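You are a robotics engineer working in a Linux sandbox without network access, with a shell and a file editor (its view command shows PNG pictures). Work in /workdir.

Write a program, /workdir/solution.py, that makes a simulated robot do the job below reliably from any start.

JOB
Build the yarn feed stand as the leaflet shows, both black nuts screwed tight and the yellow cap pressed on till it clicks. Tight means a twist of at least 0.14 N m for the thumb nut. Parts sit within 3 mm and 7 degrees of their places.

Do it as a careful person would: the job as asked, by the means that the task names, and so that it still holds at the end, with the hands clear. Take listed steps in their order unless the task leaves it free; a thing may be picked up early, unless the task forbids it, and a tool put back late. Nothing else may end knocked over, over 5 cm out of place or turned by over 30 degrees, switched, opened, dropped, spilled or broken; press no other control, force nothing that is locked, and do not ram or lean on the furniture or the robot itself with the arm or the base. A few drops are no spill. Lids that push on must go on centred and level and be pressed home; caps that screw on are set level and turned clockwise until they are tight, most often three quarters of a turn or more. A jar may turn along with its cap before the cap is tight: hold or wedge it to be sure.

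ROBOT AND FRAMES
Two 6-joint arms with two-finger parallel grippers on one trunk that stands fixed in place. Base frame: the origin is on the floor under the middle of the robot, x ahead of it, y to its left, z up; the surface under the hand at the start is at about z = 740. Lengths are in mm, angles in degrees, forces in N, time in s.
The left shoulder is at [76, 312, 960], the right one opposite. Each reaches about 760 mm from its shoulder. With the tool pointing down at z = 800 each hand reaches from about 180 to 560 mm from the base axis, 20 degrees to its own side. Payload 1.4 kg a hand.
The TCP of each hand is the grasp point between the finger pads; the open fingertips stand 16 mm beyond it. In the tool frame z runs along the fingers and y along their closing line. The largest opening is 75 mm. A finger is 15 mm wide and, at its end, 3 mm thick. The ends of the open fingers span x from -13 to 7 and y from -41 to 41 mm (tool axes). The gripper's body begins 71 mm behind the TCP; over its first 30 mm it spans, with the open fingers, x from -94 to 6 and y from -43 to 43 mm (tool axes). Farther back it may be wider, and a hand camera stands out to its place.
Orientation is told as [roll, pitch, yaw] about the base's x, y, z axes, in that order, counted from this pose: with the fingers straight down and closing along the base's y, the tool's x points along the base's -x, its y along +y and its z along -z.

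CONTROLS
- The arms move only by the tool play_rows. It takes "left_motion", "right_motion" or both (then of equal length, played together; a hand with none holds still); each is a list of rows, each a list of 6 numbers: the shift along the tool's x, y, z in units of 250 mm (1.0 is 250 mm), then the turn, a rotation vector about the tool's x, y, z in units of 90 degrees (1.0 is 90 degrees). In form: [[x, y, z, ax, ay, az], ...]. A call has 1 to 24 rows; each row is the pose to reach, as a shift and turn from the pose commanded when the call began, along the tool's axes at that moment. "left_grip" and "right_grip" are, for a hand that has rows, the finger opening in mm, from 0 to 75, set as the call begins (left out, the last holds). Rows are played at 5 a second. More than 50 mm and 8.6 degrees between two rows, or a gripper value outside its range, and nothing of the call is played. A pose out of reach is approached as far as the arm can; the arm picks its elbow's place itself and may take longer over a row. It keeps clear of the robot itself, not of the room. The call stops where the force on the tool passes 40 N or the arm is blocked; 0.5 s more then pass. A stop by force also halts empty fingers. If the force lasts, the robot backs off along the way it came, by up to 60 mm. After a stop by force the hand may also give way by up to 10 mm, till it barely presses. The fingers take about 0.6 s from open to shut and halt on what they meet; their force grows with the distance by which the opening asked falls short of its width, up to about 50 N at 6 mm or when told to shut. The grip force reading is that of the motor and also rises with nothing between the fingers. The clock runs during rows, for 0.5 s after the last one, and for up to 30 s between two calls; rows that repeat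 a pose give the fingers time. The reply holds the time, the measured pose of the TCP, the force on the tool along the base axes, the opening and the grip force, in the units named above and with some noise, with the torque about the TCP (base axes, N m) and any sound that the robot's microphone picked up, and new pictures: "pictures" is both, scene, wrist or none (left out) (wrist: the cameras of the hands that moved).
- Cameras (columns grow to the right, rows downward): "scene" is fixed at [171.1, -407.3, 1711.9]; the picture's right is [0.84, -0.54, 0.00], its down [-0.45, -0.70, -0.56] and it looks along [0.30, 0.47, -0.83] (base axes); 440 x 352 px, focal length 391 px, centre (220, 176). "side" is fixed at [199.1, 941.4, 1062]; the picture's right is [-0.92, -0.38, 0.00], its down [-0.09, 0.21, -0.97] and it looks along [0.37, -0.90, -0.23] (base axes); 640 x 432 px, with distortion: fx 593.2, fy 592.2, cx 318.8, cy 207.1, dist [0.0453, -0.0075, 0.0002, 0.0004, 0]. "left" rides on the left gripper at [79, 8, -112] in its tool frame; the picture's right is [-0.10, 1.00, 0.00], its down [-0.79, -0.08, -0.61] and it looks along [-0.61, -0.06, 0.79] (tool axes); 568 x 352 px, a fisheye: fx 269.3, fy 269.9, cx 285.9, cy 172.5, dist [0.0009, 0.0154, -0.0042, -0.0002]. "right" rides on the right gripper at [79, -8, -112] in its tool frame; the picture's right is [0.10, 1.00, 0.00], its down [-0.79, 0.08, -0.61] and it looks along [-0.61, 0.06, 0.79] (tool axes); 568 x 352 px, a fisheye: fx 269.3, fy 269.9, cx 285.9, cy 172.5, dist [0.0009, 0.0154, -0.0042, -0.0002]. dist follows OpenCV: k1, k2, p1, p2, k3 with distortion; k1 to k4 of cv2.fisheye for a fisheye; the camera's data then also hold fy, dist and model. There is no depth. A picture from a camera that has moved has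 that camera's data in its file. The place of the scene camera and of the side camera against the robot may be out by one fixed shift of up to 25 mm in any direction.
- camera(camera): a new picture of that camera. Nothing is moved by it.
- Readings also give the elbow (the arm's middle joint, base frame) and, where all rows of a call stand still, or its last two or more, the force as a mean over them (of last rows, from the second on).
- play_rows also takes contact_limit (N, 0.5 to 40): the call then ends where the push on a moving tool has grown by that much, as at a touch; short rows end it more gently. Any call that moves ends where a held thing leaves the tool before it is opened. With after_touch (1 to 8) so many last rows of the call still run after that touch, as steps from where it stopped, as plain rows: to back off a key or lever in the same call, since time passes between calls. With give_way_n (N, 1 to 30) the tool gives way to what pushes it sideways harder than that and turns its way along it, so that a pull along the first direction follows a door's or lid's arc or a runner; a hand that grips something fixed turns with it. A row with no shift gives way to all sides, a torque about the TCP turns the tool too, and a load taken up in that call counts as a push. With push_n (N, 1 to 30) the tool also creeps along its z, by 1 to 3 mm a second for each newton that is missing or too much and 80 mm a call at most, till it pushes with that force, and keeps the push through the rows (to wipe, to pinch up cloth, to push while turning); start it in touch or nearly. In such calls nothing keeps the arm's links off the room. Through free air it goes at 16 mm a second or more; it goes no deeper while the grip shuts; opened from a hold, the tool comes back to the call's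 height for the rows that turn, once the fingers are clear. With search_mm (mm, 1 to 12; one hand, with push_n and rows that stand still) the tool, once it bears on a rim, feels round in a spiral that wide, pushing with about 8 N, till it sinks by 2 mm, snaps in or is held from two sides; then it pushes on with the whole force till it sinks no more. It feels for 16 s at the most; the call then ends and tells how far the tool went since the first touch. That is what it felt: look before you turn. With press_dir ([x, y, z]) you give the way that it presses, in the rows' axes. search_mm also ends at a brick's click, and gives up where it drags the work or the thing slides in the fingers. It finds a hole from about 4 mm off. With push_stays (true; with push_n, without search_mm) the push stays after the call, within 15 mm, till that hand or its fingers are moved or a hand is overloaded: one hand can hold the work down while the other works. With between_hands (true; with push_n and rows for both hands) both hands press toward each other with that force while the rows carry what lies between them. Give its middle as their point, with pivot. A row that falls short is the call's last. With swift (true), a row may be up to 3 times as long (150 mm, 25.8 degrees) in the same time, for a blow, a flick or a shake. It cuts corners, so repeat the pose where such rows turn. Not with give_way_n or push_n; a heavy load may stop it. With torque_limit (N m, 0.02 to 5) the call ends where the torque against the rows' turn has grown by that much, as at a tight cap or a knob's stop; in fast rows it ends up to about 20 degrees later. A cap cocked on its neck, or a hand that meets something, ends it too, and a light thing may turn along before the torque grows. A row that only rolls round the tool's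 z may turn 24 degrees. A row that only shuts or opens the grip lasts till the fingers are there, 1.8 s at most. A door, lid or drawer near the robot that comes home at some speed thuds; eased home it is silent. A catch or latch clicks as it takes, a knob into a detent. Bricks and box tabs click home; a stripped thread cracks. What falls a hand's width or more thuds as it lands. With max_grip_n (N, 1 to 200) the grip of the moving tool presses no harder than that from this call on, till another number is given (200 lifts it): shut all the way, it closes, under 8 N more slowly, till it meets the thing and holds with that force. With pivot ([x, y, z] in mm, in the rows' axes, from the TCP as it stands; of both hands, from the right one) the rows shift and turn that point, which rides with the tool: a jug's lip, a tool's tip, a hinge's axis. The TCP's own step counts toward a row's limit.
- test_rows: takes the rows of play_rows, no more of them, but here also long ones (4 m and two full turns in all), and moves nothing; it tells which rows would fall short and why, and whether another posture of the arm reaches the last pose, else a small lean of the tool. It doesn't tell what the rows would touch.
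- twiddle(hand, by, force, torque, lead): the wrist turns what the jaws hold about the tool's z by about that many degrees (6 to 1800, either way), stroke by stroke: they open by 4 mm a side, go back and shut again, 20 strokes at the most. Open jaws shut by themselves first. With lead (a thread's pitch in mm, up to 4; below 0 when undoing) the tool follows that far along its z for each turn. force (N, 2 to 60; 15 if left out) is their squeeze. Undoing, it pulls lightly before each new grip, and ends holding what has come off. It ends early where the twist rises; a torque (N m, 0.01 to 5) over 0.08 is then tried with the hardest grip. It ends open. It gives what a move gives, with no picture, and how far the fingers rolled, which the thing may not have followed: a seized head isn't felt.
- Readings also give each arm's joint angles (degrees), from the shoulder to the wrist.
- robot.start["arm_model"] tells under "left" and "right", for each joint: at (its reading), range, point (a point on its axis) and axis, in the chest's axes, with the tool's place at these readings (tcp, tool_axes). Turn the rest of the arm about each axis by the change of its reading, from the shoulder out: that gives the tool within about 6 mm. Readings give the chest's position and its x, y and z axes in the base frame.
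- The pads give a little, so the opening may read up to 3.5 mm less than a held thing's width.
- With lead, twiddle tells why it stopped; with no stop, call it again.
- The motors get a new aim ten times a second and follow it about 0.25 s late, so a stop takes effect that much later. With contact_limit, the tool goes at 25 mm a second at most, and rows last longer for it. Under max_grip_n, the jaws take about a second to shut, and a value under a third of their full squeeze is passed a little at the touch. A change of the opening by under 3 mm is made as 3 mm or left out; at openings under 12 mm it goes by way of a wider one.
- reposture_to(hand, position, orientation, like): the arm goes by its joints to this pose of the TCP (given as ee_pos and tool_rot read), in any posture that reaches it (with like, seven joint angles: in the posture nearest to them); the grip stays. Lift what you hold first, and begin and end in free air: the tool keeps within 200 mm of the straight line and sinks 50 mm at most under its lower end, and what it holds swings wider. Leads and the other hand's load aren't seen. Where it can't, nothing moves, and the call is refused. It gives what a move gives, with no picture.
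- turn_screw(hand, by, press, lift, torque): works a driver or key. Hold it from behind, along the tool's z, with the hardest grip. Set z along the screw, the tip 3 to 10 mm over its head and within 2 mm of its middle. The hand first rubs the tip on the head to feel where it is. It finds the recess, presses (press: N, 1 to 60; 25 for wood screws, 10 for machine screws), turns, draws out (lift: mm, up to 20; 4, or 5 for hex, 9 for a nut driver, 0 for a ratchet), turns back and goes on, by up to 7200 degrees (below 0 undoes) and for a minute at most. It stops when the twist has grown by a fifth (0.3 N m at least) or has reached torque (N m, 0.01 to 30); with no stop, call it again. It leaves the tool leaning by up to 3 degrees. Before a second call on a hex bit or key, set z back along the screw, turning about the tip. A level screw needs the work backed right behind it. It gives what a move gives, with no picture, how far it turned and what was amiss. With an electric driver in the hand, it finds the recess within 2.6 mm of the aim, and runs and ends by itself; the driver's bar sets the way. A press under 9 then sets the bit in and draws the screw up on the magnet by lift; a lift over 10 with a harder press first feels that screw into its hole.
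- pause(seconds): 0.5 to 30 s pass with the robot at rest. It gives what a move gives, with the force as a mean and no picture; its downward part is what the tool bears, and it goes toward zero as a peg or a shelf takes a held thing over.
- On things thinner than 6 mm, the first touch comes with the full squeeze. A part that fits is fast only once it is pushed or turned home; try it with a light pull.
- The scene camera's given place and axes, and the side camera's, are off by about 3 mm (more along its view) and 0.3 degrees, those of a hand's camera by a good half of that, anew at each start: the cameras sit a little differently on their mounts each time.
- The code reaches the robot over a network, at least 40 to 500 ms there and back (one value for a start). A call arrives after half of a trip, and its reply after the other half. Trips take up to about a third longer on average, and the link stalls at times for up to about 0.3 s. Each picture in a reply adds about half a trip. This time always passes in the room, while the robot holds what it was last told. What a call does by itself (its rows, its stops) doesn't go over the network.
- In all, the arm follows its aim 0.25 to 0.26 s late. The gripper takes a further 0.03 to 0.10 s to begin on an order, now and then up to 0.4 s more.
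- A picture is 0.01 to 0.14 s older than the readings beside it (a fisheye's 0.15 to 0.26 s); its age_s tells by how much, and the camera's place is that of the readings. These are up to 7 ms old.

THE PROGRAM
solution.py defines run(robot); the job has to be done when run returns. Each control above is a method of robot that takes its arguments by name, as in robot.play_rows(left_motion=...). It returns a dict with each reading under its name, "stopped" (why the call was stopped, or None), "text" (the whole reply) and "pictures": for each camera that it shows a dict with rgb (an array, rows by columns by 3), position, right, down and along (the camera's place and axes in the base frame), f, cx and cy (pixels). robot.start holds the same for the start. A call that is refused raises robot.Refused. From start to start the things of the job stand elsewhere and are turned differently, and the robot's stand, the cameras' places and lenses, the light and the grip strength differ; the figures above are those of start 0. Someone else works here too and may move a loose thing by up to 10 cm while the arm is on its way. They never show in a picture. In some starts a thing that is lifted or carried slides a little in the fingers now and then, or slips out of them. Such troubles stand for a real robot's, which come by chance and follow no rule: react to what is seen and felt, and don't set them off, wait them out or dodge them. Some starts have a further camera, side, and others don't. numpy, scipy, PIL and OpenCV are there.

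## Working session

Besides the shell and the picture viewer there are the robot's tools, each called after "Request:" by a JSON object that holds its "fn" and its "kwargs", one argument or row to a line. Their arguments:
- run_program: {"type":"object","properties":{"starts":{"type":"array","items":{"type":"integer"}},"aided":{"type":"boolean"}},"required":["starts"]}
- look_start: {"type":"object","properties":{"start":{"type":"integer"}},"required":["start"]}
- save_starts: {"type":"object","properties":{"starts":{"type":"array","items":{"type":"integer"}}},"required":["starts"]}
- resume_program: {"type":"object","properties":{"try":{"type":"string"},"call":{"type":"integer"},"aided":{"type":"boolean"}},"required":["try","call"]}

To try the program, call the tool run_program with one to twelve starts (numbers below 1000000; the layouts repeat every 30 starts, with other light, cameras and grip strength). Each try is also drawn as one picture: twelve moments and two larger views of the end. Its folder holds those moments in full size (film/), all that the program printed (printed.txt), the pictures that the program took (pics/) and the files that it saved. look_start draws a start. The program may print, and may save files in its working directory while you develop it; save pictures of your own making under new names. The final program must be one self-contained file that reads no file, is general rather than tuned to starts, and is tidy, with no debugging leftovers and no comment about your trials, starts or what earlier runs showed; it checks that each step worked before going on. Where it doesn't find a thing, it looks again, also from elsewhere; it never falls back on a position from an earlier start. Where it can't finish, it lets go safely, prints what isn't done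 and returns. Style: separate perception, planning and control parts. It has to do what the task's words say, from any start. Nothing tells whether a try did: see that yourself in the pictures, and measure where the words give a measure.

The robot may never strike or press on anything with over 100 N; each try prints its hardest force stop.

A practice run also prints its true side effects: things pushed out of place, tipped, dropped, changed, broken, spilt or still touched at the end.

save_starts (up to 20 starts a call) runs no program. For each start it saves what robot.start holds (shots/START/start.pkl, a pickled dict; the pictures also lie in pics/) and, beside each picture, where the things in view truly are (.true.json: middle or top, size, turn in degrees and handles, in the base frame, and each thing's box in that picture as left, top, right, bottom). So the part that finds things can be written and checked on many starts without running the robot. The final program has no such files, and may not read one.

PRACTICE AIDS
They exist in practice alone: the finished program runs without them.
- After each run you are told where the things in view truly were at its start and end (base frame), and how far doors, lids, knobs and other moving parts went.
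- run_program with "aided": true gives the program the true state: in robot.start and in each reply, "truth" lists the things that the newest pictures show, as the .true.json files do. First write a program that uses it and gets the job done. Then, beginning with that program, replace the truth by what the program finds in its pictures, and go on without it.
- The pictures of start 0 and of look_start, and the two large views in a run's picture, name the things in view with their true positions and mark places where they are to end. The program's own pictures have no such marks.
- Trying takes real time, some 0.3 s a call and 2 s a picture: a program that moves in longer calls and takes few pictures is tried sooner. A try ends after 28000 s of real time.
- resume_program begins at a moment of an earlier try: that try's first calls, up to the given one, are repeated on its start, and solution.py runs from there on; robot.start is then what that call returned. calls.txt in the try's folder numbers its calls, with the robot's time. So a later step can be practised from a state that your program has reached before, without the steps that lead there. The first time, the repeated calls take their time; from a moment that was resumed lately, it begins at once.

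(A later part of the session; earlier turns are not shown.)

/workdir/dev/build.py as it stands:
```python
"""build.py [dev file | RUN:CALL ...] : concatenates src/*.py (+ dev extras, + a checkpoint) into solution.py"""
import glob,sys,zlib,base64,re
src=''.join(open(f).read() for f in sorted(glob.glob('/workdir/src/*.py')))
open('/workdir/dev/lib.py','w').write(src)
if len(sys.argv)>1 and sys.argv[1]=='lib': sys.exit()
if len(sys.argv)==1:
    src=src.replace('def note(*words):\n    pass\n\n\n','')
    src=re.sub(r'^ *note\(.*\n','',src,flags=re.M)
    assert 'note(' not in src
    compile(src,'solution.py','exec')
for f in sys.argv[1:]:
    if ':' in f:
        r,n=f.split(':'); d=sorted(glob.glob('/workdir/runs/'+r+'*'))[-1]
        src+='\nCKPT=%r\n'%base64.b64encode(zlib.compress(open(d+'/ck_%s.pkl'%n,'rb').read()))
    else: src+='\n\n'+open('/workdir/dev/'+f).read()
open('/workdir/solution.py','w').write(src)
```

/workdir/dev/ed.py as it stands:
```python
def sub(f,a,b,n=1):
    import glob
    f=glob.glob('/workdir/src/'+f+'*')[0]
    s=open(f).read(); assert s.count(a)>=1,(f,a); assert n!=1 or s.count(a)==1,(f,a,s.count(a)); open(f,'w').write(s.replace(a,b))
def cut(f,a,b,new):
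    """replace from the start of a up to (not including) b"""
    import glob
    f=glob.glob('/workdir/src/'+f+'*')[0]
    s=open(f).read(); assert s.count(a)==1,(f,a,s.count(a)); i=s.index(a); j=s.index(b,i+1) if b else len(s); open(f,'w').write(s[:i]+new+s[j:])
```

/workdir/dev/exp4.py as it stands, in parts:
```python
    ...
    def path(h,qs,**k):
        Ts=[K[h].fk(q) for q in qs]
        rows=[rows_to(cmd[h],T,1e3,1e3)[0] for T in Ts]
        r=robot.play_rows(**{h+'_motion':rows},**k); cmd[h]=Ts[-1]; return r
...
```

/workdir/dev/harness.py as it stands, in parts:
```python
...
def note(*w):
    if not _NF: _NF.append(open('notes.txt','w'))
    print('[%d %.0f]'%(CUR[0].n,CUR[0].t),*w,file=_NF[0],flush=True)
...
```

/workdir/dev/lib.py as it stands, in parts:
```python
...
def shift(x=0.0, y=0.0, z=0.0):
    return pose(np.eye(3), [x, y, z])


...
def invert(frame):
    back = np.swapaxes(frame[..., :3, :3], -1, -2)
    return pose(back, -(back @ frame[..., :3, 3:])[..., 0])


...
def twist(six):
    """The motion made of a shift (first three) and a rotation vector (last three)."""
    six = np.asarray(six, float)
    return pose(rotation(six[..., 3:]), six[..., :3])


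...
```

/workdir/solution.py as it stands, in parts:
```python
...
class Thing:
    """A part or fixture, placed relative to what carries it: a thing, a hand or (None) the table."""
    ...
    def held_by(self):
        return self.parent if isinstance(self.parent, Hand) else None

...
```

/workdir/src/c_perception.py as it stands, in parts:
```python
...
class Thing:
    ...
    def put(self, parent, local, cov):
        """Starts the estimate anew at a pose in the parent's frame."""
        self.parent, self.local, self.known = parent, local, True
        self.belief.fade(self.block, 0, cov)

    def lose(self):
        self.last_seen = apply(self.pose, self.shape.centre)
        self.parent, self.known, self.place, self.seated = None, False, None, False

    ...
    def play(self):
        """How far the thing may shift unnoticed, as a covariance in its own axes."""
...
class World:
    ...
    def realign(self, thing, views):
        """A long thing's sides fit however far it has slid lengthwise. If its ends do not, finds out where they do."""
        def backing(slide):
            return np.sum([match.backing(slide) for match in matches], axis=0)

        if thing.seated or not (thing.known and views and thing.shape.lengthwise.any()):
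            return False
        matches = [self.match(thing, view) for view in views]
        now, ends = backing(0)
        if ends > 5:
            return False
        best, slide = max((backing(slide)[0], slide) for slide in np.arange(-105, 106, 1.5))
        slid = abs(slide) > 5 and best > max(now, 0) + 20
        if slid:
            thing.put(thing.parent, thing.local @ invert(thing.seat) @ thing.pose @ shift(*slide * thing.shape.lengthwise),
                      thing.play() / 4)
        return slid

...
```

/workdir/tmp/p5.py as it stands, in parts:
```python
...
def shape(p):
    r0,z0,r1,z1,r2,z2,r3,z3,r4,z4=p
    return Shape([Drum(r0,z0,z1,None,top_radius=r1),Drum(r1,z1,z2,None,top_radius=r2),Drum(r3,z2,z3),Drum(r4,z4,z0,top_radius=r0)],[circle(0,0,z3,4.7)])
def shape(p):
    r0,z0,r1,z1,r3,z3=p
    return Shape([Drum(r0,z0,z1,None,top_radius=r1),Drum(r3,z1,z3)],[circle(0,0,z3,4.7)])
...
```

```bash
cd /workdir && sed -n 330,643p src/f_job.py
```

```text
    def present(self, arm, thing, place, facing):
        """Holds the thing just over its place, with both cameras on it."""
        self.retire(self.rig.other(arm))
        self.hover(arm, thing, place.frame(place.tip + 8) @ facing)
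        self.watch(arm, place.frame(place.tip)[:3, 3])
        self.look_at_held(arm, thing)
        self.bring(arm, thing, place.frame(place.tip + 6) @ facing)
        self.look_at_held(arm, thing, place.carrier)

    def engage(self, arm, thing, place, facing, depth=6.0, enough=3.0):
        """Brings the thing's foot past the tip of its place, feeling round where it lands on the rim."""
        def entered():
            past = place.tip - place.height(thing)
            if 0.3 * enough < past < enough + 2:
                place.carrier.nudged()
                arm.hand.strained()
                self.rig.look(*self.arms.values())
            note("   entered?", place.offset(thing)[:2], round(past, 1), round(place.tip - place.height(thing), 1), arm.force)
            return place.tip - place.height(thing) > enough

        trim = np.zeros(3)
        for attempt in range(1, 13):
            aim = rotation(attempt * 45 * DEG * UP) @ [2.2 * (attempt > 3 and attempt % 2 == 0), 0, 0]
            self.bring(arm, thing, place.frame(place.tip - depth) @ shift(*aim + trim) @ facing, learn=False)
            if entered():
                return
            trim = np.clip(trim + (aim - place.offset(thing)) * [0.5, 0.5, 0], -3, 3)
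            for widest in (2.0, 2.6):
                arm.rub(thing.pose[:3, 3], apply(place.frame(0), aim), 1.5, widest)
                if entered():
                    return
            self.bring(arm, thing, place.frame(place.tip + 6) @ facing)
            if attempt % 2 == 0:
                self.watch(arm, place.frame(place.tip)[:3, 3])
            self.look_at_held(arm, thing, place.carrier)
        raise BadGrip(f"the {thing.kind} does not go on")

    def lower(self, arm, thing, place, facing):
        """Takes the thing down its axis until it rests or goes no farther."""
        stride = 12
        for _ in range(6):
            height = place.offset(thing)[2]
            goal = place.frame(place.rest + max(height - stride, -2.5)) @ facing
            arm.glide(goal @ invert(thing.pose) @ arm.hand.pose, pace=6)
            note("   lower", place.offset(thing), arm.force)
            if place.offset(thing)[2] > max(4, height - stride + 6):
                arm.rub(thing.pose[:3, 3], place.frame(0)[:3, 3], 2.5, 2.0)
                note("   rub", place.offset(thing), arm.force)
            if place.offset(thing)[2] < 3 or place.offset(thing)[2] > height - 6:
                return
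            stride = 28

    def lodge(self, thing, place, height):
        """From now on the thing belongs to its place, and is expected at this height on its axis."""
        yaw = yaw_of(invert(place.frame(0)) @ thing.pose) if thing.kind == "guide bar" else 0.0
        thing.put(place.carrier, upright([*place.at, height], wrap(yaw, np.pi)),
                  spread((0.4, 0.4, 1.0), (DEG, DEG, 2 * DEG * (thing.kind == "guide bar"))))
        thing.place, thing.seated, thing.last_seat = place, False, (place.carrier, thing.local, place)

    def check_on(self, arm, thing, place, leeway):
        """Makes sure by sight that the held thing is on its axis and may be let go."""
        arm.ease()
        arm.hand.strained()
        self.look_at_held(arm, thing, place.carrier)
        note("check on", place.offset(thing))
        if np.linalg.norm(place.offset(thing)) > leeway:
            raise Trouble(f"the {thing.kind} has not gone on")

    def let_go(self, arm, opening):
        arm.ease()
        arm.grip(opening)
        arm.hand.strained()

    def confirm(self, arm, thing, place, leeway=3.0):
        """Makes sure by sight that the thing is on its axis, level, and down to within the leeway."""
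        place.carrier.nudged()
        for _ in range(4):
            seen = self.rig.look(*self.arms.values()).get(thing)
            note("confirm", seen, place.offset(thing), round(lean_of(thing.pose) / DEG, 1))
            if seen and (np.abs(place.offset(thing)) < (4, 4, leeway)).all() and lean_of(thing.pose) < 7 * DEG:
                thing.seated = True
                return
            target = apply(thing.pose, thing.shape.centre)
            self.retire(self.rig.other(arm))
            self.view(arm, target)
            self.watch(arm, target)
        thing.lose()
        raise Trouble(f"the {thing.kind} does not sit on the {place.name}")

    def drop_on(self, thing, place):
        """Fits a part that slides home by its own weight."""
        arm, handling = self.nearest_arm(thing.pose[:3, 3]), handling_of(thing)
        if thing.place is not place:
            arm = self.fetch(thing, place)
            facing = arm.plan.facing(thing, handling, place)
            self.present(arm, thing, place, facing)
            self.engage(arm, thing, place, facing)
            self.lower(arm, thing, place, facing)
            if thing is self.mast:
                self.check_on(arm, thing, place, leeway=8)
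            self.lodge(thing, place, place.rest)
            self.let_go(arm, handling.opening)
            arm.back_off(30)
        self.confirm(arm, thing, place)

    # ---------------------------------------------------------------- the nuts

    def screw_on(self, nut, place):
        arm, handling = self.arms[place.side], handling_of(nut)
        if nut.place is place:
            self.confirm(arm, nut, place, leeway=9)
        else:
            arm = self.fetch(nut, place)
            self.start_thread(arm, nut, place, handling)
        self.run_down(arm, nut, place, handling)
        arm.back_off(30)
        self.confirm(arm, nut, place)

    def start_thread(self, arm, nut, place, handling):
        held = invert(nut.pose) @ arm.hand.pose
        _, start, end = arm.plan.stroke(place.frame(place.mouth), [held], handling.opening)
        facing = upright([0, 0, 0], (start + 2 * end) / 3 if start - end < 90 * DEG else (start + end) / 2 + 20 * DEG)
        self.present(arm, nut, place, facing)
        self.engage(arm, nut, place, facing, depth=4.5, enough=1.5)
        self.retire(self.rig.other(arm))
        height, grip = place.height(nut), invert(nut.pose) @ arm.hand.pose
        self.lodge(nut, place, height)
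        arm.check(arm.orbit(place.frame(height - 4), grip, end + wrap(yaw_of(facing) - end), end, 8 * DEG))
        self.let_go(arm, handling.opening)

    def run_down(self, arm, nut, place, handling):
        """Turns the nut stroke by stroke until it is tight."""
        grip, start, end = arm.plan.stroke(place.frame(place.rest), handling.grips, handling.opening)
        note("stroke", round(np.arccos(-grip[2, 2]) / DEG), round((start - end) / DEG))
        height, turned, unseen = place.height(nut), 0.0, 2 * np.pi
        if np.linalg.norm((arm.hand.pose - nut.pose)[:3, 3]) > 20:
            self.retire(self.rig.other(arm))
            goal = arm.reach(place.frame(height) @ upright([0, 0, 0], start) @ grip)
            arm.travel(goal - 2.5 * arm.run_in(goal), opening=handling.opening)
            self.rig.look(arm)
            arm.settle(arm.reach(place.frame(height) @ upright([0, 0, 0], start) @ grip))
        while turned < 10 * 2 * np.pi:
            self.regrip(arm, place.frame(height), grip, start)
            if unseen > 1.9 * np.pi:
                nut.loosen(spread((0.2, 0.2, 1.5), 0))
                if self.rig.look(arm).get(nut):
                    height, unseen = place.height(nut), 0.0
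                note("  nut at", round(height, 2), unseen)
            self.pinch(arm, handling, 30)
            resists = self.turn(arm, place.frame(height - 1), grip, start, end, height < place.rest + 2)
            arm.grip(handling.opening)
            turned, unseen = turned + start - end, unseen + start - end
            height -= THREAD_PITCH * (start - end) / (2 * np.pi)
            due, height = height < place.rest - 0.5, max(height, place.rest)
            self.lodge(nut, place, height)
            if resists or due:
                self.regrip(arm, place.frame(height), grip, (start + end) / 2 + 15 * DEG)
                if self.tighten(arm, place.frame(height), handling):
                    return
        raise Trouble("the nut does not get tight")

    def regrip(self, arm, axis, grip, yaw):
        """Takes the open fingers back round the nut."""
        now = invert(axis) @ arm.hand.pose
        start = yaw + wrap(np.arctan2(-now[0, 1], now[1, 1]) - yaw + 80 * DEG) - 80 * DEG
        goal = axis @ upright([0, 0, 0], yaw) @ grip
        off = untwist(invert(axis @ upright([0, 0, 0], start) @ grip) @ arm.hand.pose)
        if np.linalg.norm(off[:3]) > 5 or np.linalg.norm(off[3:]) > 4 * DEG:
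            arm.glide(axis @ upright([0, 0, 4], start) @ grip)
        arm.check(arm.orbit(axis @ shift(z=1), grip, start, yaw, 14 * DEG))
        for _ in range(3):
            note("  back", (invert(goal) @ arm.hand.pose)[:3, 3])
            if np.linalg.norm((invert(goal) @ arm.hand.pose)[:3, 3]) < 3.2:
                return
            arm.settle(arm.reach(goal))

    def pinch(self, arm, handling, squeeze):
        arm.grip(0, max_grip_n=squeeze)
        if abs(arm.hand.opening - handling.width + 1) > 4:
            arm.grip(handling.opening)
            raise Trouble("the fingers have shut on nothing")

    def turn(self, arm, axis, grip, start, end, wary):
        """One stroke; a wary one goes in short stages and ends where the nut resists. Tells whether it did."""
        for a, b in pairwise(np.linspace(start, end, 5 if wary else 2)):
            stopped = arm.orbit(axis, grip, a, b)
            astray = (invert(axis @ upright([0, 0, 0], b) @ grip) @ arm.hand.pose)[:3, 3]
            note("  turned", round(b / DEG), arm.torque[2], astray, arm.hand.opening)
            if stopped or (wary and (arm.torque[2] > self.RESISTING or np.linalg.norm(astray) > 6)):
                return True
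        return False

    def tighten(self, arm, axis, handling):
        """Twists with the hardest grip, a little more at a time so that the thread is safe. Tells if it holds."""
        self.pinch(arm, handling, 200)
        joints, grip, twists = arm.hand.joints, invert(axis) @ arm.hand.pose, []
        for ahead in np.arange(1.2, 9, 0.5) * DEG:
            goal = arm.plan.solve(axis @ upright([0, 0, 0], -ahead) @ grip, joints, arm.hand.slack)[0]
            arm.check(arm.play([arm.leading(joints, goal)] * 3))
            twists.append(arm.torque[2])
            if len(twists) > 1 and min(twists[-2:]) > self.TIGHT or len(twists) > 5 and max(twists) < self.RESISTING:
                break
        note("  tighten", np.array(twists))
        arm.grip(handling.opening)
        return np.median(twists[-3:]) > self.TIGHT - 0.03

    # ---------------------------------------------------------------- the bar and the cap

    def pass_on(self, giver, bar, handling, place):
        """The other hand takes the bar over, with a grip that can bring it to the place."""
        taker = self.rig.other(giver)
        frame, grip = taker.plan.meeting(giver.plan, bar, handling, place)
        note("meeting", frame[:3, 3], round(yaw_of(frame) / DEG), untwist(grip))
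        self.retire(taker)
        giver.travel(self.holding(giver, bar, frame))
        taker.travel(taker.reach(bar.pose @ grip @ shift(z=-55)), opening=60)
        self.look_at_held(giver, bar)
        if taker.hand.opening < 50:  # it has been away, with its fingers shut, for a better view
            taker.travel(taker.reach(bar.pose @ grip @ shift(z=-55)), opening=60)
        for back in (25, 0, 0, 0):
            taker.steer(bar.pose @ grip @ shift(z=-back))
            self.rig.look(*self.arms.values())
            miss = untwist(invert(bar.pose @ grip) @ taker.hand.pose)
            note("  reach", miss[:3], miss[3:] / DEG)
            if np.linalg.norm(miss[:3]) < 3.5:
                break
        taker.grip(0, max_grip_n=handling.squeeze)
        note("  shut", taker.hand.opening)
        if abs(taker.hand.opening - handling.width) > 4:
            taker.grip(60)
            taker.back_off(45)
            raise Trouble("the second hand did not get the bar")
        giver.grip(44)
        bar.pass_to(taker.hand)
        bar.put(taker.hand, invert(grip), bar.play() / 2)
        giver.back_off(40)
        if not by_faces(bar):  # a level hand can back off no farther, and may still lie along the bar
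            taker.steer(shift(*45 * giver.hand.pose[:3, 2]) @ taker.hand.pose)
        taker.hand.strained()
        self.look_at_held(taker, bar)
        return taker

    def lay_on(self, bar, place):
        """The bar is taken by its sides, but only held by its faces can it reach the mast's top."""
        arm = self.nearest_arm(bar.pose[:3, 3])
        if bar.place is not place:
            arm = self.fetch(bar)
            if not by_faces(bar):
                arm = self.pass_on(arm, bar, BAR_BY_FACES, place)
            facing = arm.plan.facing(bar, BAR_BY_FACES, place)
            self.present(arm, bar, place, facing)
            self.engage(arm, bar, place, facing)
            self.find_tenon(arm, bar, place, facing)
            self.lower(arm, bar, place, facing)
            self.check_on(arm, bar, place, leeway=6)
            self.lodge(bar, place, place.rest)
            self.let_go(arm, BAR_BY_FACES.opening)
            arm.back_off(45)
        self.confirm(arm, bar, place)

    def find_tenon(self, arm, bar, place, facing):
        """With the pin through the bar's hole, feels round until the hole drops over the tenon."""
        for attempt in range(12):
            arm.glide(place.frame(place.mouth - 4) @ facing @ invert(bar.pose) @ arm.hand.pose, pace=4)
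            note("   tenon", place.offset(bar)[:2], round(place.mouth - place.height(bar), 1), arm.force)
            if place.height(bar) > place.mouth - 3:
                arm.rub(bar.pose[:3, 3], place.frame(0)[:3, 3], 1.5, (2.0, 2.6, 3.2)[attempt % 3])
                note("   rub", place.offset(bar)[:2], round(place.mouth - place.height(bar), 1), arm.force)
            if place.height(bar) < place.mouth - 3:
                return
            if attempt % 3 == 2:
                self.look_at_held(arm, bar, place.carrier)
        raise Trouble("the bar does not go over the tenon")

    def press_on(self, cap, place):
        arm, handling, clicks = self.arms[place.side], handling_of(cap), self.rig.clicks
        if cap.place is place:
            self.confirm(arm, cap, place, leeway=5)
            grip, _ = arm.plan.grasp(cap, handling)
            self.retire(self.rig.other(arm))
            self.approach(arm, cap, handling, grip)
        else:
            arm = self.fetch(cap, place)
            facing = arm.plan.facing(cap, handling, place)
            self.present(arm, cap, place, facing)
            self.engage(arm, cap, place, facing)
        point = cap.pose[:3, 3]
        self.pinch(arm, handling, 200)
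        for force in range(4, 33, 2):
            stopped = arm.play(arm.plan.steps([arm.aim, arm.bearing_down(point, [0, 0, -force])], 8, 3 * DEG))
            note("  press", force, arm.force, arm.torque)
            if self.rig.clicks > clicks or stopped and "blocked" not in stopped:
                break
        if self.rig.clicks == clicks and cap.held_by():
            self.check_on(arm, cap, place, leeway=4)
        self.lodge(cap, place, place.rest)
        self.let_go(arm, handling.opening)
        arm.rise(8)
        arm.back_off(30)
        self.confirm(arm, cap, place)
        if self.rig.clicks == clicks:
            raise Trouble("the cap has not clicked")


def run(robot):
    job = Job(robot)
    try:
        job.build()
    except Trouble as trouble:
        print(f"Giving up: {trouble}.")
        for kind, _, place, _ in job.steps:
            print(f"Not done: {kind} on the {place.name}.")
    job.leave()
```

```bash
cd /workdir && cat > tmp/e1.py <<'EOF'
import sys
sys.path.insert(0, "dev")
from ed import sub, cut
sub("c", '''        if thing.seated or not (thing.known and views and thing.shape.lengthwise.any()):
            return False
''', '''        if isinstance(thing.parent, Thing) or not (thing.known and views and thing.shape.lengthwise.any()):
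            return False
''')
sub("c", '''            thing.put(thing.parent, thing.local @ invert(thing.seat) @ thing.pose @ shift(*slide * thing.shape.lengthwise),
                      thing.play() / 4)
''', '''            thing.slide(slide)
''')
sub("c", '''    def lose(self):
''', '''    def slide(self, way):
        """The thing has turned out to lie so much farther along its length."""
        local = self.local @ twist(self.belief.mean[self.block]) @ shift(*way * self.shape.lengthwise)
        self.put(self.parent, local, self.play() / 4)

    def lose(self):
''')
EOF
python3 tmp/e1.py && cat dev/ov.py | head -70 && cat dev/exp13.py dev/exp12.py && sed -n 1,80p dev/harness.py
```

```text
"""ov.py RUN FROMCK CALL[:side][@x,y,w] ... : replays run from checkpoint and draws the model after each of these calls -> tmp/m.png"""
import sys,glob,pickle,os,time,io
os.environ['OMP_NUM_THREADS']=os.environ['OPENBLAS_NUM_THREADS']='1'
import numpy as np,cv2
d=sorted(glob.glob('/workdir/runs/'+sys.argv[1]+'*'))[-1]
S,LOG=pickle.load(open(d+'/log.pkl','rb'))
G={}; os.makedirs('/tmp/rp',exist_ok=True); os.chdir('/tmp/rp')
exec(compile(open(os.environ.get('SOL',d+'/solution.py')).read(),'solution.py','exec'),G)
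ck=int(sys.argv[2]); first=int(open(d+'/first.txt').read()) if os.path.exists(d+'/first.txt') else 0; G['REPLAY']=True
want=[]
for a in sys.argv[3:]:
    a,_,c=a.partition('@'); n,_,s=a.partition(':'); want.append((int(n),s,[int(v) for v in c.split(',')] if c else None))
class End(BaseException): pass
class Fake:
    class Refused(Exception): pass
    start=S; n=at=max(ck,first)
    def __getattr__(s,name):
        def f(**k):
            while k.get('pictures') and s.n-first<len(LOG) and not LOG[s.n-first][1].get('pictures'): s.n+=1
            if s.n>=max(w[0] for w in want) or s.n-first>=len(LOG): raise End
            if k.get('pictures') or not LOG[s.n-first][1].get('pictures'): s.n+=1
            s.at=s.n; return LOG[s.n-first-1][2]
        return f
if ck:
    import zlib,base64
    G['CKPT']=base64.b64encode(zlib.compress(open(d+'/ck_%d.pkl'%ck,'rb').read()))
ims=[]; fake=Fake()
W=G['World']; sv=W.survey; acc=W.accept
def accept(self,thing,m):
    b=thing.pose; acc(self,thing,m)
    if any(w[0]==fake.n for w in want): print(fake.n,m.view.hand.side,thing.kind,'share %.2f %.2f len %d sur %.0f'%(m.edge_share,m.colour_share,m.length,getattr(m,'surprise',0)),'moved',(G['untwist'](G['invert'](b)@thing.pose)*[1,1,1,57,57,57]).round(1))
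W.accept=accept
def survey(self,views):
    r=sv(self,views)
    for view,(n,s,c) in [(v,w) for w in want for v in views]:
        if n==fake.n and s in('',view.hand.side[0]):
            im=(np.clip(view.rgb/1.9,0,1)**.8*255).astype(np.uint8)[...,::-1]
            x,y,w=c or (284,176,568); h=w*352//568; sc=640/w
            x,y=567-x,351-y
            M=np.array([[-sc,0,320+sc*x],[0,-sc,198+sc*y]]); big=cv2.warpAffine(im,M,(640,396),flags=cv2.INTER_CUBIC)
            for t in self.things:
                if t.known:
                    cam=view.hand.camera; fr=G['invert'](cam)@t.pose
                    others=[(G['invert'](p)@cam,so) for p,so in self.solids([t])+[q for h_ in self.hands.values() for q in h_.solids()]]
                    m=G['Match'](view,t.shape,fr,None,others)
                    for p in view.project(G['apply'](fr,m.edges[:,:3])):
                        cv2.circle(big,tuple((M@np.r_[p,1]*8).astype(int)),6,{True:(0,255,255),False:(0,0,255),None:(255,0,255)}[r.get(t)],-1,cv2.LINE_AA,3)
            cv2.putText(big,'%d %s'%(n,view.hand.side),(5,18),0,.6,(0,255,255),2); ims.append(big)
    return r
W.survey=survey
G.update(S0=S,L0=LOG,ck0=ck,first0=first)
if os.environ.get('PRE'): exec(os.environ['PRE'],G)
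try: G['run'](fake)
except End: pass
cols=2
while len(ims)%cols: ims.append(ims[0]*0)
if ims: cv2.imwrite('/workdir/tmp/m.png',np.vstack([np.hstack(ims[i:i+cols]) for i in range(0,len(ims),cols)]))
if os.environ.get('POST'): G['LOG']=LOG; exec(os.environ['POST'],G)
STEPS=[12,13,14]
_co=Job.carry_out
def _carry(self,kind,side,place,fit): checkpoint(self,kind+' '+side); return _co(self,kind,side,place,fit)
Job.carry_out=_carry
_init=Trouble.__init__
def _ti(self,*a): note('TROUBLE',*a); _init(self,*a)
Trouble.__init__=_ti
def experiment(robot):
    if CKPT: j=restore()
    else:
        j=Job(robot); j.survey(); j.steps=[j.steps[i] for i in STEPS]
    try:
        while j.steps:
            j.carry_out(*j.steps[0]); j.steps.pop(0)
        note('DONE')
    except Trouble as t: print('GAVE UP',t)
    j.leave()
_e2=Job.engage; FORCED=[]
def _forced(self,arm,thing,*a,**k):
    if thing.kind=='guide bar' and not FORCED:
        FORCED.append(1); raise BadGrip('forced')
    return _e2(self,arm,thing,*a,**k)
Job.engage=_forced
STEPS=range(15)
_co=Job.carry_out
def _carry(self,kind,side,place,fit): checkpoint(self,kind+' '+side); return _co(self,kind,side,place,fit)
Job.carry_out=_carry
_init=Trouble.__init__
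def _ti(self,*a): note('TROUBLE',*a); _init(self,*a)
Trouble.__init__=_ti
def experiment(robot):
    if CKPT: j=restore()
    else:
        j=Job(robot); j.survey(); j.steps=[j.steps[i] for i in STEPS]
    try:
        while j.steps:
            j.carry_out(*j.steps[0]); j.steps.pop(0)
        note('DONE')
    except Trouble as t: print('GAVE UP',t)
    j.leave()
import pickle,time,os,traceback,io,zlib,base64
np.set_printoptions(precision=2,suppress=True,linewidth=200)
CUR=[None]; RIG=[None]; TRACE={}; _NF=[]
def note(*w):
    if not _NF: _NF.append(open('notes.txt','w'))
    print('[%d %.0f]'%(CUR[0].n,CUR[0].t),*w,file=_NF[0],flush=True)
class Logged:
    def __init__(s,robot): s.r=robot; s.start=robot.start; s.log=[]; s.Refused=robot.Refused; s.n=0; s.t=0; s.first=0
    def __getattr__(s,name):
        if name.startswith('__') or name=='r': raise AttributeError(name)
        def f(**k):
            r=getattr(s.r,name)(**k); s.n=getattr(s.r,'at',None) if REPLAY else s.n+1; s.log.append((name,k,r)); s.t=r.get('time_s',s.t)
            RANDOM.bit_generator.state=np.random.default_rng(s.n).bit_generator.state
            if r.get('stopped'): note('STOPPED',r['stopped'][:70])
            if r.get('heard'): note('HEARD',r['heard'])
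            for l in r['text'].split('\n'):
                if 'out of reach' in l: note('SHORT',l)
            return r
        return f
    def save(s): pickle.dump((s.start,s.log),open('log.pkl','wb')); open('first.txt','w').write(str(s.first))
REPLAY=False
def run(robot):
    robot=Logged(robot); CUR[0]=robot
    try: experiment(robot)
    except Exception: print(traceback.format_exc()[-600:]); note('CRASH',traceback.format_exc())
    if not REPLAY: robot.save()
_read=Rig.read
def _rd(self,reply): _read(self,reply); RIG[0]=self
Rig.read=_rd
_lose=Thing.lose
def _ls(self): note('LOST',self.kind,self.pose[:3,3].round()); _lose(self)
Thing.lose=_ls
_disc=World.discover
def _dc(self,thing,view,*a,**k):
    r=_disc(self,thing,view,*a,**k)
    if r and CUR[0].n>12: note('FOUND',thing.kind,thing.pose[:3,3].round())
    return r
World.discover=_dc
_rem=World.rematch
def _rm(self,thing,match):
    b=thing.pose; r=_rem(self,thing,match)
    if r: note('shifted',match.view.hand.side,thing.kind,(untwist(invert(b)@thing.pose)*[1,1,1,57,57,57]).round(1),'%.2f %.0f'%(match.edge_share,match.surprise))
    return r
World.rematch=_rm
class _Pk(pickle.Pickler):
    def persistent_id(s,o):
        if isinstance(o,type) and globals().get(o.__name__) is o: return ('c',o.__name__)
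        if isinstance(o,Logged): return ('r',0)
        if isinstance(o,Shape): return ('s',[k for k,v in SHAPES.items() if v is o][0])
class _Un(pickle.Unpickler):
    def persistent_load(s,p): return globals()[p[1]] if p[0]=='c' else CUR[0] if p[0]=='r' else SHAPES[p[1]]
def checkpoint(job,name=''):
    if not REPLAY: _Pk(open('ck_%d.pkl'%CUR[0].n,'wb')).dump((CUR[0].n,job,RANDOM.bit_generator.state))
    note('checkpoint',name)
CKPT=None
def restore():
    n,job,RANDOM.bit_generator.state=_Un(io.BytesIO(zlib.decompress(base64.b64decode(CKPT)))).load(); CUR[0].n=CUR[0].first=n; return job
if 'Job' in globals():
    _eng=Job.engage
    def _en(self,arm,thing,*a,**k):
        if thing.kind in('guide bar','cap'): checkpoint(self,thing.kind+' held')
        return _eng(self,arm,thing,*a,**k)
    Job.engage=_en
```

```bash
cd /workdir && cat >> dev/harness.py <<'EOF'
_sl=Thing.slide
def _slide(self,way): note('SLID',self.kind,way,'held' if self.held_by() else 'loose'); _sl(self,way)
Thing.slide=_slide
EOF
python3 dev/build.py harness.py exp13.py; ls runs/033_start343 runs/033_start357 | grep -v png | tr '\n' ' '; (SOL=/workdir/solution.py timeout 280 python3 dev/ov.py 033_start343 51 56; grep -a SLID /tmp/rp/notes.txt; cat /tmp/rp/notes.txt | cut -c1-150 | tail -8)
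```

```text
runs/033_start343: calls.txt ck_14.pkl ck_51.pkl film first.txt log.pkl notes.txt pics printed.txt solution.py  runs/033_start357: calls.txt ck_12.pkl ck_237.pkl ck_338.pkl ck_347.pkl ck_363.pkl film first.txt log.pkl notes.txt pics printed.txt solution.py 56 left guide bar share 0.53 0.65 len 506 sur 5 moved [-0.7 -2.5 -0.   0.   0.  -0.2]
56 left guide bar share 0.96 0.98 len 360 sur 0 moved [-0.3  0.2  0.   0.   0.  -0.2]
guide bar: the guide bar is not where it was
[56 135] SLID guide bar -52.5 loose
[51 0] checkpoint guide bar left
[51 0] taker [np.float64(2.3), np.float64(inf)]
[51 0] plan left guide bar 36
[56 135] SLID guide bar -52.5 loose
[56 135] TROUBLE the guide bar is not where it was
```

View /workdir/tmp/m.png

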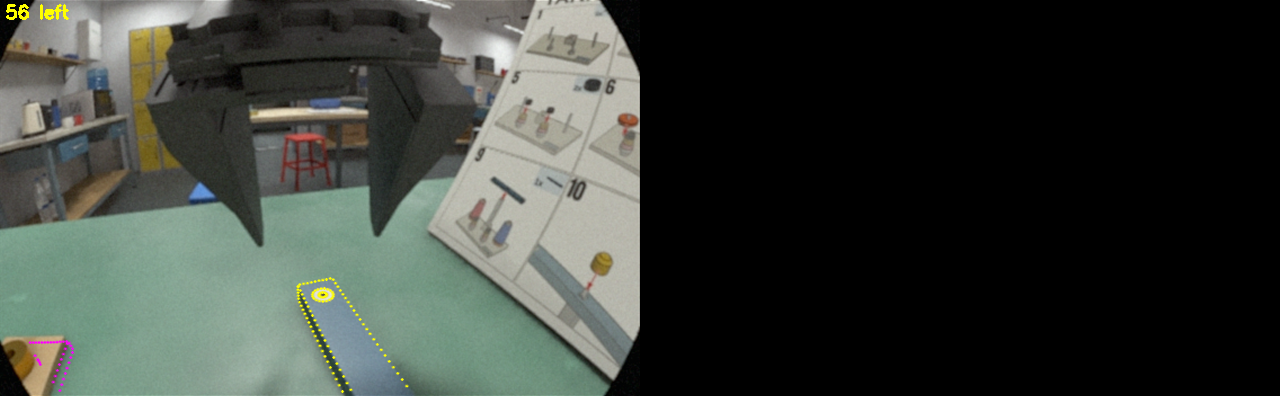

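```bash
cd /workdir && cp tmp/m.png tmp/m343.png; (SOL=/workdir/solution.py timeout 400 python3 dev/ov.py 033_start357 12 31 33 >/dev/null; cat /tmp/rp/notes.txt | cut -c1-150 | tail -14)
```

```text
[12 0] checkpoint mast right
[12 0] taker [np.float64(2.2), np.float64(9.5)]
[12 0] plan right mast 55
[17 41] take mast [ 5.83 -2.68  1.49]
[19 46] take mast [ 3.84 -1.69  0.84]
[21 51] take mast [ 1.32 -0.8   0.75]
[23 53]   shut True 17.6 [97.51  0.27 69.1 ]
[24 55]   lifted [0.02 0.78 7.9 ] [-0.07 -0.27  0.05]
[27 61]   lifted [ 1.59 -0.17 27.81] [-0.2  -0.58  0.43]
[28 63]   lifted [ 0.16  1.86 38.24] [-0.17 -0.3  -0.01]
[31 70] SLID mast -27.0 held
[31 70] FOUND block [616. -41. 740.]
[31 70] held mast True True [122.24  -0.75  83.7 ] 17.6 1.3
[33 75] held mast True True [121.87  -0.75  83.89] 17.6 0.65
```

```bash
cd /workdir && cat src/d_planning.py
```

```text
# ======================================================================================
# Planning
# ======================================================================================

class Trouble(Exception):
    """A step has not gone as planned."""


class BadGrip(Trouble):
    """A part has to be put down and taken anew."""


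def tilted(tilt):
    """The tool's turn with its fingers pointing down and, by the tilt, outward along x."""
    return rotation(np.multiply.outer(tilt, [0, -1, 0])) @ TOOL_DOWN


def pad_grip(tilt, height, pad=(1, 0, 9)):
    """The tool's pose in a thing's frame with the given point of the pads on its axis at that height."""
    return pose(tilted(tilt), height * UP - tilted(tilt) @ pad)


def low_grip(tilt, lift=0.0):
    """The tool's pose in a flat thing's frame with the fingertips level with its underside."""
    grip = pad_grip(tilt, 0)
    return shift(z=lift - apply(grip, FINGERTIP)[2]) @ grip


def flat_grip(along, heading, upper):
    """The tool's pose in the bar's frame, lying level with one finger over the bar and one under it."""
    turn = rotation(heading * UP) @ rotation([upper * np.pi / 2, 0, 0]) @ tilted(np.pi / 2)
    return pose(turn, [along, 0, SHAPES["guide bar"].height / 2] - turn @ [-1, 0, 4])


class Handling:
    """How a kind of part is held: its grips, its width, the squeeze, and whether the tips go down to the ground."""

    def __init__(self, grips, width, squeeze, grounded=False, opening=None):
        self.grips, self.width, self.squeeze, self.grounded = np.array(grips), width, squeeze, grounded
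        self.opening = opening or min(75.0, width + (16 if width < 36 else 30))


def handling_of(thing):
    if thing.kind == "mast":
        return Handling([pad_grip(tilt * DEG, 128, (-6, 0, -4)) for tilt in range(30, 91, 5)], 18, 60, opening=60)
    if thing.kind.endswith("cone"):
        return Handling([pad_grip(tilt * DEG, 66, (-3, 0, 0)) for tilt in range(20, 81, 5)], 42, 22)
    if thing.kind == "guide bar":
        grips = [upright([along, 0, 0], askew * DEG) @ low_grip(tilt * DEG) for along, askew, tilt
                 in product((-40, -18, 18, 40), (0, -12, 12, -24, 24, -36, 36), range(-20, 46, 8))]
        return Handling(grips, 23.8, 60, True, 54)
    lift = 3.0 if thing.kind == "cap" else 0.0
    return Handling([low_grip(tilt * DEG, lift) for tilt in range(0, 51, 5)], 2 * thing.shape.radius, 25, not lift)


def toppled_handling(thing):
    """Grips across the axis of a thing that lies on its side."""
    usual, lying = handling_of(thing), thing.shape.postures[1]
    x, _, height = apply(lying, (60 if thing.kind.endswith("cone") else thing.shape.height / 2) * UP)
    lift = max(0.0, height - 12)
    grips = [invert(lying) @ upright([x, 0, 0], (heading + askew) * DEG) @ low_grip(tilt * DEG, lift)
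             for heading, askew, tilt in product((0, 180), (0, -18, 18, -36, 36), range(-40, 71, 10))]
    return Handling(grips, usual.width, usual.squeeze, not lift, min(75, usual.width + 36))


def handlings_of(thing):
    """The usual way to hold a thing, and then those for when it is hard to get at."""
    if toppled(thing.pose):
        return [toppled_handling(thing)]
    return [handling_of(thing)] + ([CONE_BY_CORE] if thing.kind.endswith("cone") else [])


CONE_BY_CORE = Handling([low_grip(tilt * DEG, 82.5) for tilt in range(30, 81, 2)], 22, 30, opening=44)
BAR_BY_SIDES = Handling([upright([along, 0, 0], heading * DEG) @ low_grip(tilt * DEG) for along, heading, tilt
                         in product((-40, -24, 24, 40), (0, 180), range(-20, 46, 8))], 23.8, 60, opening=44)
BAR_BY_FACES = Handling([flat_grip(along, side * (90 + heading) * DEG, upper) for along, side, heading, upper
                         in product((-58, -36, 36, 58), (-1, 1), range(-40, 41, 20), (-1, 1))], 12.9, 60, opening=40)


def by_faces(thing):
    """Whether the thing is the bar, held with one finger over it and one under it."""
    return thing.kind == "guide bar" and thing.held_by().opening < BAR_BY_FACES.width + 5


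def askew(thing, tool):
    """By how much the fingers turn a thing with straight sides as they shut on it."""
    frame = thing.pose
    period = np.pi if toppled(frame) else thing.shape.period
    angle = np.arctan2(tool[..., 1, 1], tool[..., 0, 1]) - np.arctan2(frame[1, 1], frame[0, 1])
    return wrap(angle, period) if period else 0.0


def turned(shape, frame):
    """The frame at each yaw at which the shape looks the same."""
    return frame @ upright([0, 0, 0], np.arange(0, 0.1 if toppled(frame) else 359 * DEG, shape.period or 10 * DEG))


def gripper(tool, opening):
    """Centres and radii of the balls that fill a gripper at this pose."""
    return apply(tool, GRIPPER_BALLS[:, :3] + np.outer(GRIPPER_BALLS[:, 4], [0, opening / 2, 0])), GRIPPER_BALLS[:, 3]


def gap(balls, others):
    """The gap between each of some sets of balls and one other set."""
    (centres, radii), (theirs, their_radii) = balls, others
    return ((cdist(centres.reshape(-1, 3), theirs) - their_radii).min(1).reshape(centres.shape[:-1]) - radii).min(-1)


class Place:
    """Where a part goes: on an upright axis of its carrier, entering at one height and resting at another."""

    def __init__(self, name, side, carrier, at, mouth, rest, tip=None):
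        self.name, self.side, self.carrier, self.at = name, side, carrier, at
        self.mouth, self.rest, self.tip = mouth, rest, tip or mouth

    def frame(self, height):
        return self.carrier.pose @ shift(*self.at, height)

    def offset(self, thing):
        """The thing's foot, seen from where it is to rest."""
        return (invert(self.frame(self.rest)) @ thing.pose)[:3, 3]

    def height(self, thing):
        return self.rest + self.offset(thing)[2]


class Spot(Place):
    """A bare place on the table, given by the pose in which a thing can rest there."""

    def __init__(self, resting):
        super().__init__("table", None, None, None, 0.0, 0.0)
        self.resting = resting

    def frame(self, height):
        return shift(z=height) @ self.resting


def bare_spots(world, thing):
    """Spots for a thing on the part of the table that the job takes up; roomy and near ones come first."""
    posture = thing.shape.postures[-1 if toppled(thing.pose) else 0]
    yaws = np.arange(0, thing.shape.yaw_period(posture) or 0.1, 30 * DEG)
    frames = np.array([upright([x, y, TABLE_Z], yaw) @ posture
                       for x, y, yaw in product(range(350, 651, 50), range(-400, 401, 50), yaws)])
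    room, way = world.room_round(thing, frames), np.linalg.norm((frames - thing.pose)[:, :2, 3], axis=1)
    return [Spot(frames[i]) for i in np.argsort(way / 5 - np.minimum(room, 110)) if room[i] > 35]


class Planner:
    """Finds joint angles and routes for one arm."""

    EASY = np.radians([[-80, -20, 35, -78, 20, -100], [80, 90, 150, 78, 160, 100]])  # joint ranges for detours

    def __init__(self, world, side):
        self.world, self.hand, self.chain = world, world.hands[side], world.hands[side].chain
        self.other = next(hand for hand in world.hands.values() if hand is not self.hand)
        self.outward = 1 if side == "left" else -1

    def bearing(self, place):
        """The direction from the arm's foot to a place."""
        offset = np.asarray(place)[..., :2] - self.chain.points[0, :2]
        return np.arctan2(offset[..., 1], offset[..., 0])

    def solve(self, tools, near=None, slack=0.0, reserve=1.0):
        """Joint readings at which the tool truly is at these poses, and which of them are well in reach."""
        if near is None:
            near = np.zeros(tools.shape[:-2] + (6,)) + np.radians([0, 50, 65, 35, 90, 0])
            near[..., 0] = self.bearing(tools[..., :3, 3]) * self.chain.axes[0, 2]
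        joints, miss = self.chain.solve(tools, near, lambda q: self.hand.tool_at(q, slack))
        room = np.minimum(joints - self.chain.limits[0], self.chain.limits[1] - joints).min(-1)
        return joints, (miss < 0.5) & (room > reserve * 6 * DEG) & (joints[..., 2] > reserve * 22 * DEG)

    def balls(self, hand, joints, opening):
        """Centres and radii of the balls that fill an arm and what it holds."""
        local, radii = gripper(np.eye(4), opening)
        if thing := self.world.held(hand):
            corners = np.vstack([thing.shape.corners, thing.shape.inside[:40]])
            local = np.vstack([local, apply(invert(hand.pose) @ thing.pose, corners)])
            radii = np.pad(radii, (0, len(corners)))
        points = hand.chain.skeleton(hand.links(joints, 0.0))[0]
        forearm = points[..., 2:3, :] + np.linspace(0, 1, 6)[:, None] * (points[..., 3:4, :] - points[..., 2:3, :])
        return np.concatenate([apply(hand.tool_at(joints), local), forearm], -2), np.r_[radii, [42] * 6]

    def clearance(self, joints, opening=None, working=False):
        """For each posture, the gap to the nearest thing, the table and (less a margin) the other arm.

        At work the other arm will make way, and the fingertips and the held thing may touch what they work on.
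        A stretched arm follows its aim badly, so its gripper's body keeps farther from loose things.
        """
        centres, radii = self.balls(self.hand, joints, self.hand.opening if opening is None else opening)
        tips, load = working & (radii < 3.6), working & (radii == 0)
        berth = (radii > 15) * np.interp(joints[:, 2:3], [35 * DEG, 55 * DEG], [22, 0])
        gaps = np.minimum(centres[..., 2] - TABLE_Z + 100 * tips, TRUNK.distance(centres))
        for thing in self.world.standing():
            frame, ground = thing.pose, thing.kind in FIXTURES or (bool(thing.place) and thing.shape.height < 20)
            near = np.linalg.norm(centres - apply(frame, thing.shape.centre), axis=-1) < thing.shape.size + radii + 60
            near &= ~(tips if ground else load)
            if near.any():
                points = apply(invert(frame), centres[near])
                distances = np.min([solid.distance(points) for solid in thing.shape.solids], axis=0)
                gaps[near] = np.minimum(gaps[near], distances - thing.loose() * berth[near])
        gaps = (gaps - radii).min(-1)
        if not working:
            theirs, their_radii = self.balls(self.other, self.other.joints, self.other.opening)
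            gaps = np.minimum(gaps, gap((centres, 1.5 * radii), (theirs, 1.5 * their_radii)) - 8)
        return gaps

    def in_fingers_way(self, opening):
        """Whether the empty fingers, where they are now, could meet something on their way to this opening."""
        gaps = [self.clearance(self.hand.joints[None], width) for width in np.linspace(self.hand.opening, opening, 9)]
        return np.min(gaps) < 8 and not self.world.held(self.hand)

    def cost(self, tools, opening):
        """For each tool pose a cost that is low where the arm has room and is at ease.

        A grip never comes out quite as planned, so more is kept in reserve before it is made than after.
        """
        joints, reached = self.solve(tools, reserve=0.5 if self.world.held(self.hand) else 1.0)
        cost = np.full(reached.shape, np.inf)
        if reached.any():
            q = joints[reached]
            gaps = self.clearance(q, opening, working=True)
            tips = apply(tools[reached], FINGERTIP + np.outer([-1, 1], [0, opening / 2 + 3, 0])).reshape(-1, 3)
            stubs = (tips[:, 2] < self.world.support(tips) - 3).reshape(-1, 2).any(1)
            cost[reached] = (np.where(gaps < 0.5, np.inf, 3 * np.maximum(0, 1 - gaps / 10) ** 2) + 3 * stubs
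                             + (q[:, 5] / (80 * DEG)) ** 2 + ((q[:, 4] - 90 * DEG) / (40 * DEG)) ** 2
                             + np.maximum(0, (55 * DEG - q[:, 2]) / (20 * DEG)) ** 2
                             + np.maximum(0, (40 * DEG - q[:, 2]) / (4 * DEG)) ** 2
                             + np.maximum(0, (np.abs(q[:, 3]) - 72 * DEG) / (8 * DEG)) ** 2)
        return cost

    def holding_cost(self, frames, grips, rise, opening):
        """For each grip and frame, the cost of holding a thing there and so much higher."""
        tools = np.array([[shift(z=height) @ frames @ grip for height in (0, rise)] for grip in grips])
        return self.cost(tools, opening).max(1)

    def placing_cost(self, frames, grips, place, opening):
        return self.holding_cost(frames, grips, place.tip - place.rest + 5, opening)

    def grasp(self, thing, handling, place=None):
        """The best grip for taking the thing and for putting it in its place, and that grip's cost."""
        here, grips = turned(thing.shape, thing.pose), handling.grips
        tools = here @ grips[:, None]
        tilts, slants = np.arccos(-tools[..., 2, 2].clip(-1, 1)), tools[..., 2, 1]
        taking = (self.holding_cost(here, grips, 30, handling.opening) + (tilts / (70 * DEG)) ** 2
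                  + (slants / (5 * DEG)) ** 2 + (askew(thing, tools) / (20 * DEG)) ** 2)
        cost = taking.min(1) + (apply(grips, FINGERTIP)[:, 0] / 70) ** 2
        if place:
            there = turned(thing.shape, place.frame(place.rest))
            cost += self.placing_cost(there, grips, place, handling.opening).min(1)
        best = cost.argmin()
        return invert(thing.pose) @ here[taking[best].argmin()] @ grips[best], cost[best]

    def facing(self, thing, handling, place):
        """The held thing's best yaw at its place, as a turn from the carrier's axes."""
        grip, rest = invert(thing.pose) @ self.hand.pose, place.frame(place.rest)
        there = turned(thing.shape, rest)
        costs = self.placing_cost(there, [grip], place, handling.opening)[0]
        if not np.isfinite(costs.min()):
            raise BadGrip(f"the {thing.kind} cannot be brought to its place with this grip")
        return invert(rest) @ there[costs.argmin()]

    def stroke(self, axis, grips, opening):
        """The grip that can turn a thing farthest about the z of a frame, and the yaws at the stroke's ends."""
        strokes = []
        for grip in grips:
            middle = self.bearing(axis[:3, 3]) - yaw_of(axis) + np.pi / 2 - np.arctan2(grip[1, 1], grip[0, 1])
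            yaws = middle + np.arange(-100, 101, 10) * DEG
            frames = axis @ upright([0, 0, 0], yaws)
            clear = self.holding_cost(frames, [grip], 8, opening)[0] < 3.0
            for reserve, worth in ((2.0, 1.0), (1.0, 0.3)):
                easy = clear & self.solve(frames @ grip, reserve=reserve)[1]
                strokes += [(worth * (after - first), grip, yaws[after - 1], yaws[first])
                            for first, after in np.flatnonzero(np.diff(np.r_[False, easy, False])).reshape(-1, 2)
                            if after - first > 3]
        if not strokes:
            raise BadGrip("there is no room to turn the nut")
        return max(strokes, key=lambda stroke: stroke[0])[1:]

    def meeting(self, giver, thing, handling, place):
        """Where the other arm should hold the thing for this one to take it over, and this one's grip."""
        held, grips = invert(thing.pose) @ giver.hand.pose, handling.grips
        there = turned(thing.shape, place.frame(place.rest))
        room = np.array([gap(gripper(grip, 64), gripper(held, 44)) for grip in grips])
        placing = (self.placing_cost(there, grips, place, handling.opening).min(1) + (grips[:, 0, 3] / 70) ** 2
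                   + np.where(room < 12, np.inf, np.maximum(0, 1 - room / 25)))
        spots = product((300, 360, 420), giver.outward * np.array([-60, 20, 100, 180]),
                        TABLE_Z + np.array([110, 160, 210]), range(0, 360, 20))
        frames = np.array([upright(spot[:3], spot[3] * DEG) for spot in spots])
        giving = giver.cost(frames @ held, giver.hand.opening)
        reached = np.isfinite(giving)
        giving[reached] += 5 * np.maximum(0, 1 - self.world.room_round(thing, frames[reached]) / 60)
        frames, giving = frames[giving < 5], giving[giving < 5]
        grips, placing = grips[np.argsort(placing)[:12]], np.sort(placing)[:12]
        tools = np.array([[frames @ grip @ shift(z=-back) for back in (0, 55)] for grip in grips])
        cost = self.cost(tools, 75).max(1) + giving + 2 * placing[:, None]
        for i, k in zip(*np.unravel_index(np.argsort(cost, axis=None)[:300], cost.shape)):
            if np.isfinite(cost[i, k]):
                mine = self.balls(self.hand, self.solve(tools[i, :, k])[0], 64)
                centres, radii = self.balls(giver.hand, giver.solve(frames[k] @ held)[0], 44)
                if gap(mine, (centres[radii > 0], radii[radii > 0])).min() > 12:
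                    return frames[k], grips[i]
        raise BadGrip(f"the hands cannot pass on the {thing.kind} with this grip")

    def detour(self, ends):
        """Random corners: backing off from the start, swinging round, and coming forward to the goal."""
        rises, backs = (np.outer(RANDOM.uniform(0, 120, 2), UP) for _ in range(2))
        clear, reached = self.solve(upright(rises) @ self.hand.tool_at(ends) @ upright(-backs), ends, reserve=0.4)
        first, last = np.where(reached[:, None], clear, ends)
        between = RANDOM.dirichlet([2, 2, 1]) @ [first, last, self.home()] + RANDOM.normal(0, 10 * DEG, 6)
        return np.array([first, np.clip(between, *self.EASY), last])

    def spare_room(self, corners):
        """By how much a path has more room than it needs; it needs less where its ends are near things."""
        path = np.vstack([corners[0], self.steps(corners, 12, 4 * DEG)])
        gaps = self.clearance(path)
        way = np.r_[0, np.linalg.norm(np.diff(self.chain.forward(path)[:, :3, 3], axis=0), axis=1)].cumsum()
        return (gaps - np.minimum(28, np.minimum(gaps[0] + 0.2 * way, gaps[-1] + 0.2 * (way[-1] - way)) - 1)).min()

    def route(self, goal):
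        """Corners of a clear path through joint space: straight, or lifted, or else found by trial."""
        ends = np.array([self.hand.joints, goal])
        lifts = np.radians(np.outer([0, 4, 8, 13, 20, 28], [0, -1, 0, 0, 0, 0]))
        plain = [ends + lift for lift in lifts] + [np.insert(ends + lift, 1, self.home(), 0) for lift in lifts[1:]]
        most, best = -np.inf, None
        for attempt in range(300):
            if attempt < len(plain):
                corners = plain[attempt]
            elif attempt < 40 or attempt % 2:
                corners = self.detour(ends)
            else:
                corners, k = best.copy(), RANDOM.integers(len(best))
                corners[k] = np.clip(corners[k] + RANDOM.normal(0, 5 * DEG, 6), *self.EASY)
            spare = self.spare_room([ends[0], *corners, goal])
            if spare > most:
                most, best = spare, corners
            if most >= -max(0, attempt - 10) / 15:
                return [*best, goal]
        raise Trouble(f"there is no clear route for the {self.hand.side} arm")

    def steps(self, corners, length, angle, least=0):
        """Joint angles along the corners, so dense that the tool moves and turns no more than given."""
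        corners = np.array(corners)
        tools = self.chain.forward(np.linspace(corners[:-1], corners[1:], 7))
        moves = untwist(invert(tools[:-1]) @ tools[1:])
        counts = 6 * np.maximum(np.linalg.norm(moves[..., :3], axis=-1) / length,
                                np.linalg.norm(moves[..., 3:], axis=-1) / angle).max(0)
        path = [np.linspace(start, end, max(least, int(np.ceil(count))) + 1)[1:]
                for (start, end), count in zip(pairwise(corners), counts)]
        return np.vstack(path) if sum(map(len, path)) else corners[-1:]

    def home(self):
        """A folded posture, high and to the arm's own side."""
        return np.radians([0, 5, 100, 70, 90, 0])

    def viewpoint(self, target, across=None, distance=200.0, height=50.0):
        """A posture whose camera has a free, near view of the target, if asked across another line of sight."""
        joints = np.radians(RANDOM.uniform([-35, -5, 40, -30, 55, -35], [35, 75, 135, 80, 125, 35], (12000, 6)))
        joints[:, 0] += self.bearing(target) * self.chain.axes[0, 2]
        tools = self.hand.tool_at(joints)
        cameras = tools @ self.hand.mounting
        sight, local = target - cameras[:, :3, 3], apply(invert(cameras), target)
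        length = np.linalg.norm(sight, axis=1)
        sideways, downward = np.arctan2(local[:, 0], local[:, 2]), np.arctan2(local[:, 1], local[:, 2])
        dip = np.arcsin(-sight[:, 2] / length)
        cost = np.abs(length - distance) / 100 + ((dip - (30 if across is not None else 50) * DEG) / (20 * DEG)) ** 2
        if across is not None:
            headings = sight[:, :2] / np.linalg.norm(sight[:, :2], axis=1, keepdims=True)
            cost += 2 * (headings @ across[:2] / np.linalg.norm(across[:2])) ** 2
        clear = (np.abs(sideways) < 40 * DEG) & (downward > -26 * DEG) & (downward < np.abs(sideways) * 0.7 - 17 * DEG)
        clear &= (tools[:, 2, 3] > TABLE_Z + height) & (tools[:, 0, 3] < LEAFLET_X)
        joints, eyes, cost = joints[clear], cameras[clear, :3, 3], cost[clear]
        screens = self.world.solids([thing for thing in self.world.things if thing.held_by()]) + self.other.solids()
        for point in (target, target - 20 * UP):
            rays = (eyes - point) / np.linalg.norm(eyes - point, axis=1, keepdims=True)
            depths = np.array([solid.hit(apply(invert(frame), point), rays @ frame[:3, :3])
                               for frame, solid in screens])
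            cost += 1.5 * (np.abs(depths - 130) < 105).any(0)
        best = np.argsort(cost)[:250]
        return joints[best[np.argmin(cost[best] + 5 * np.maximum(0, 1 - self.clearance(joints[best]) / 45))]]
```

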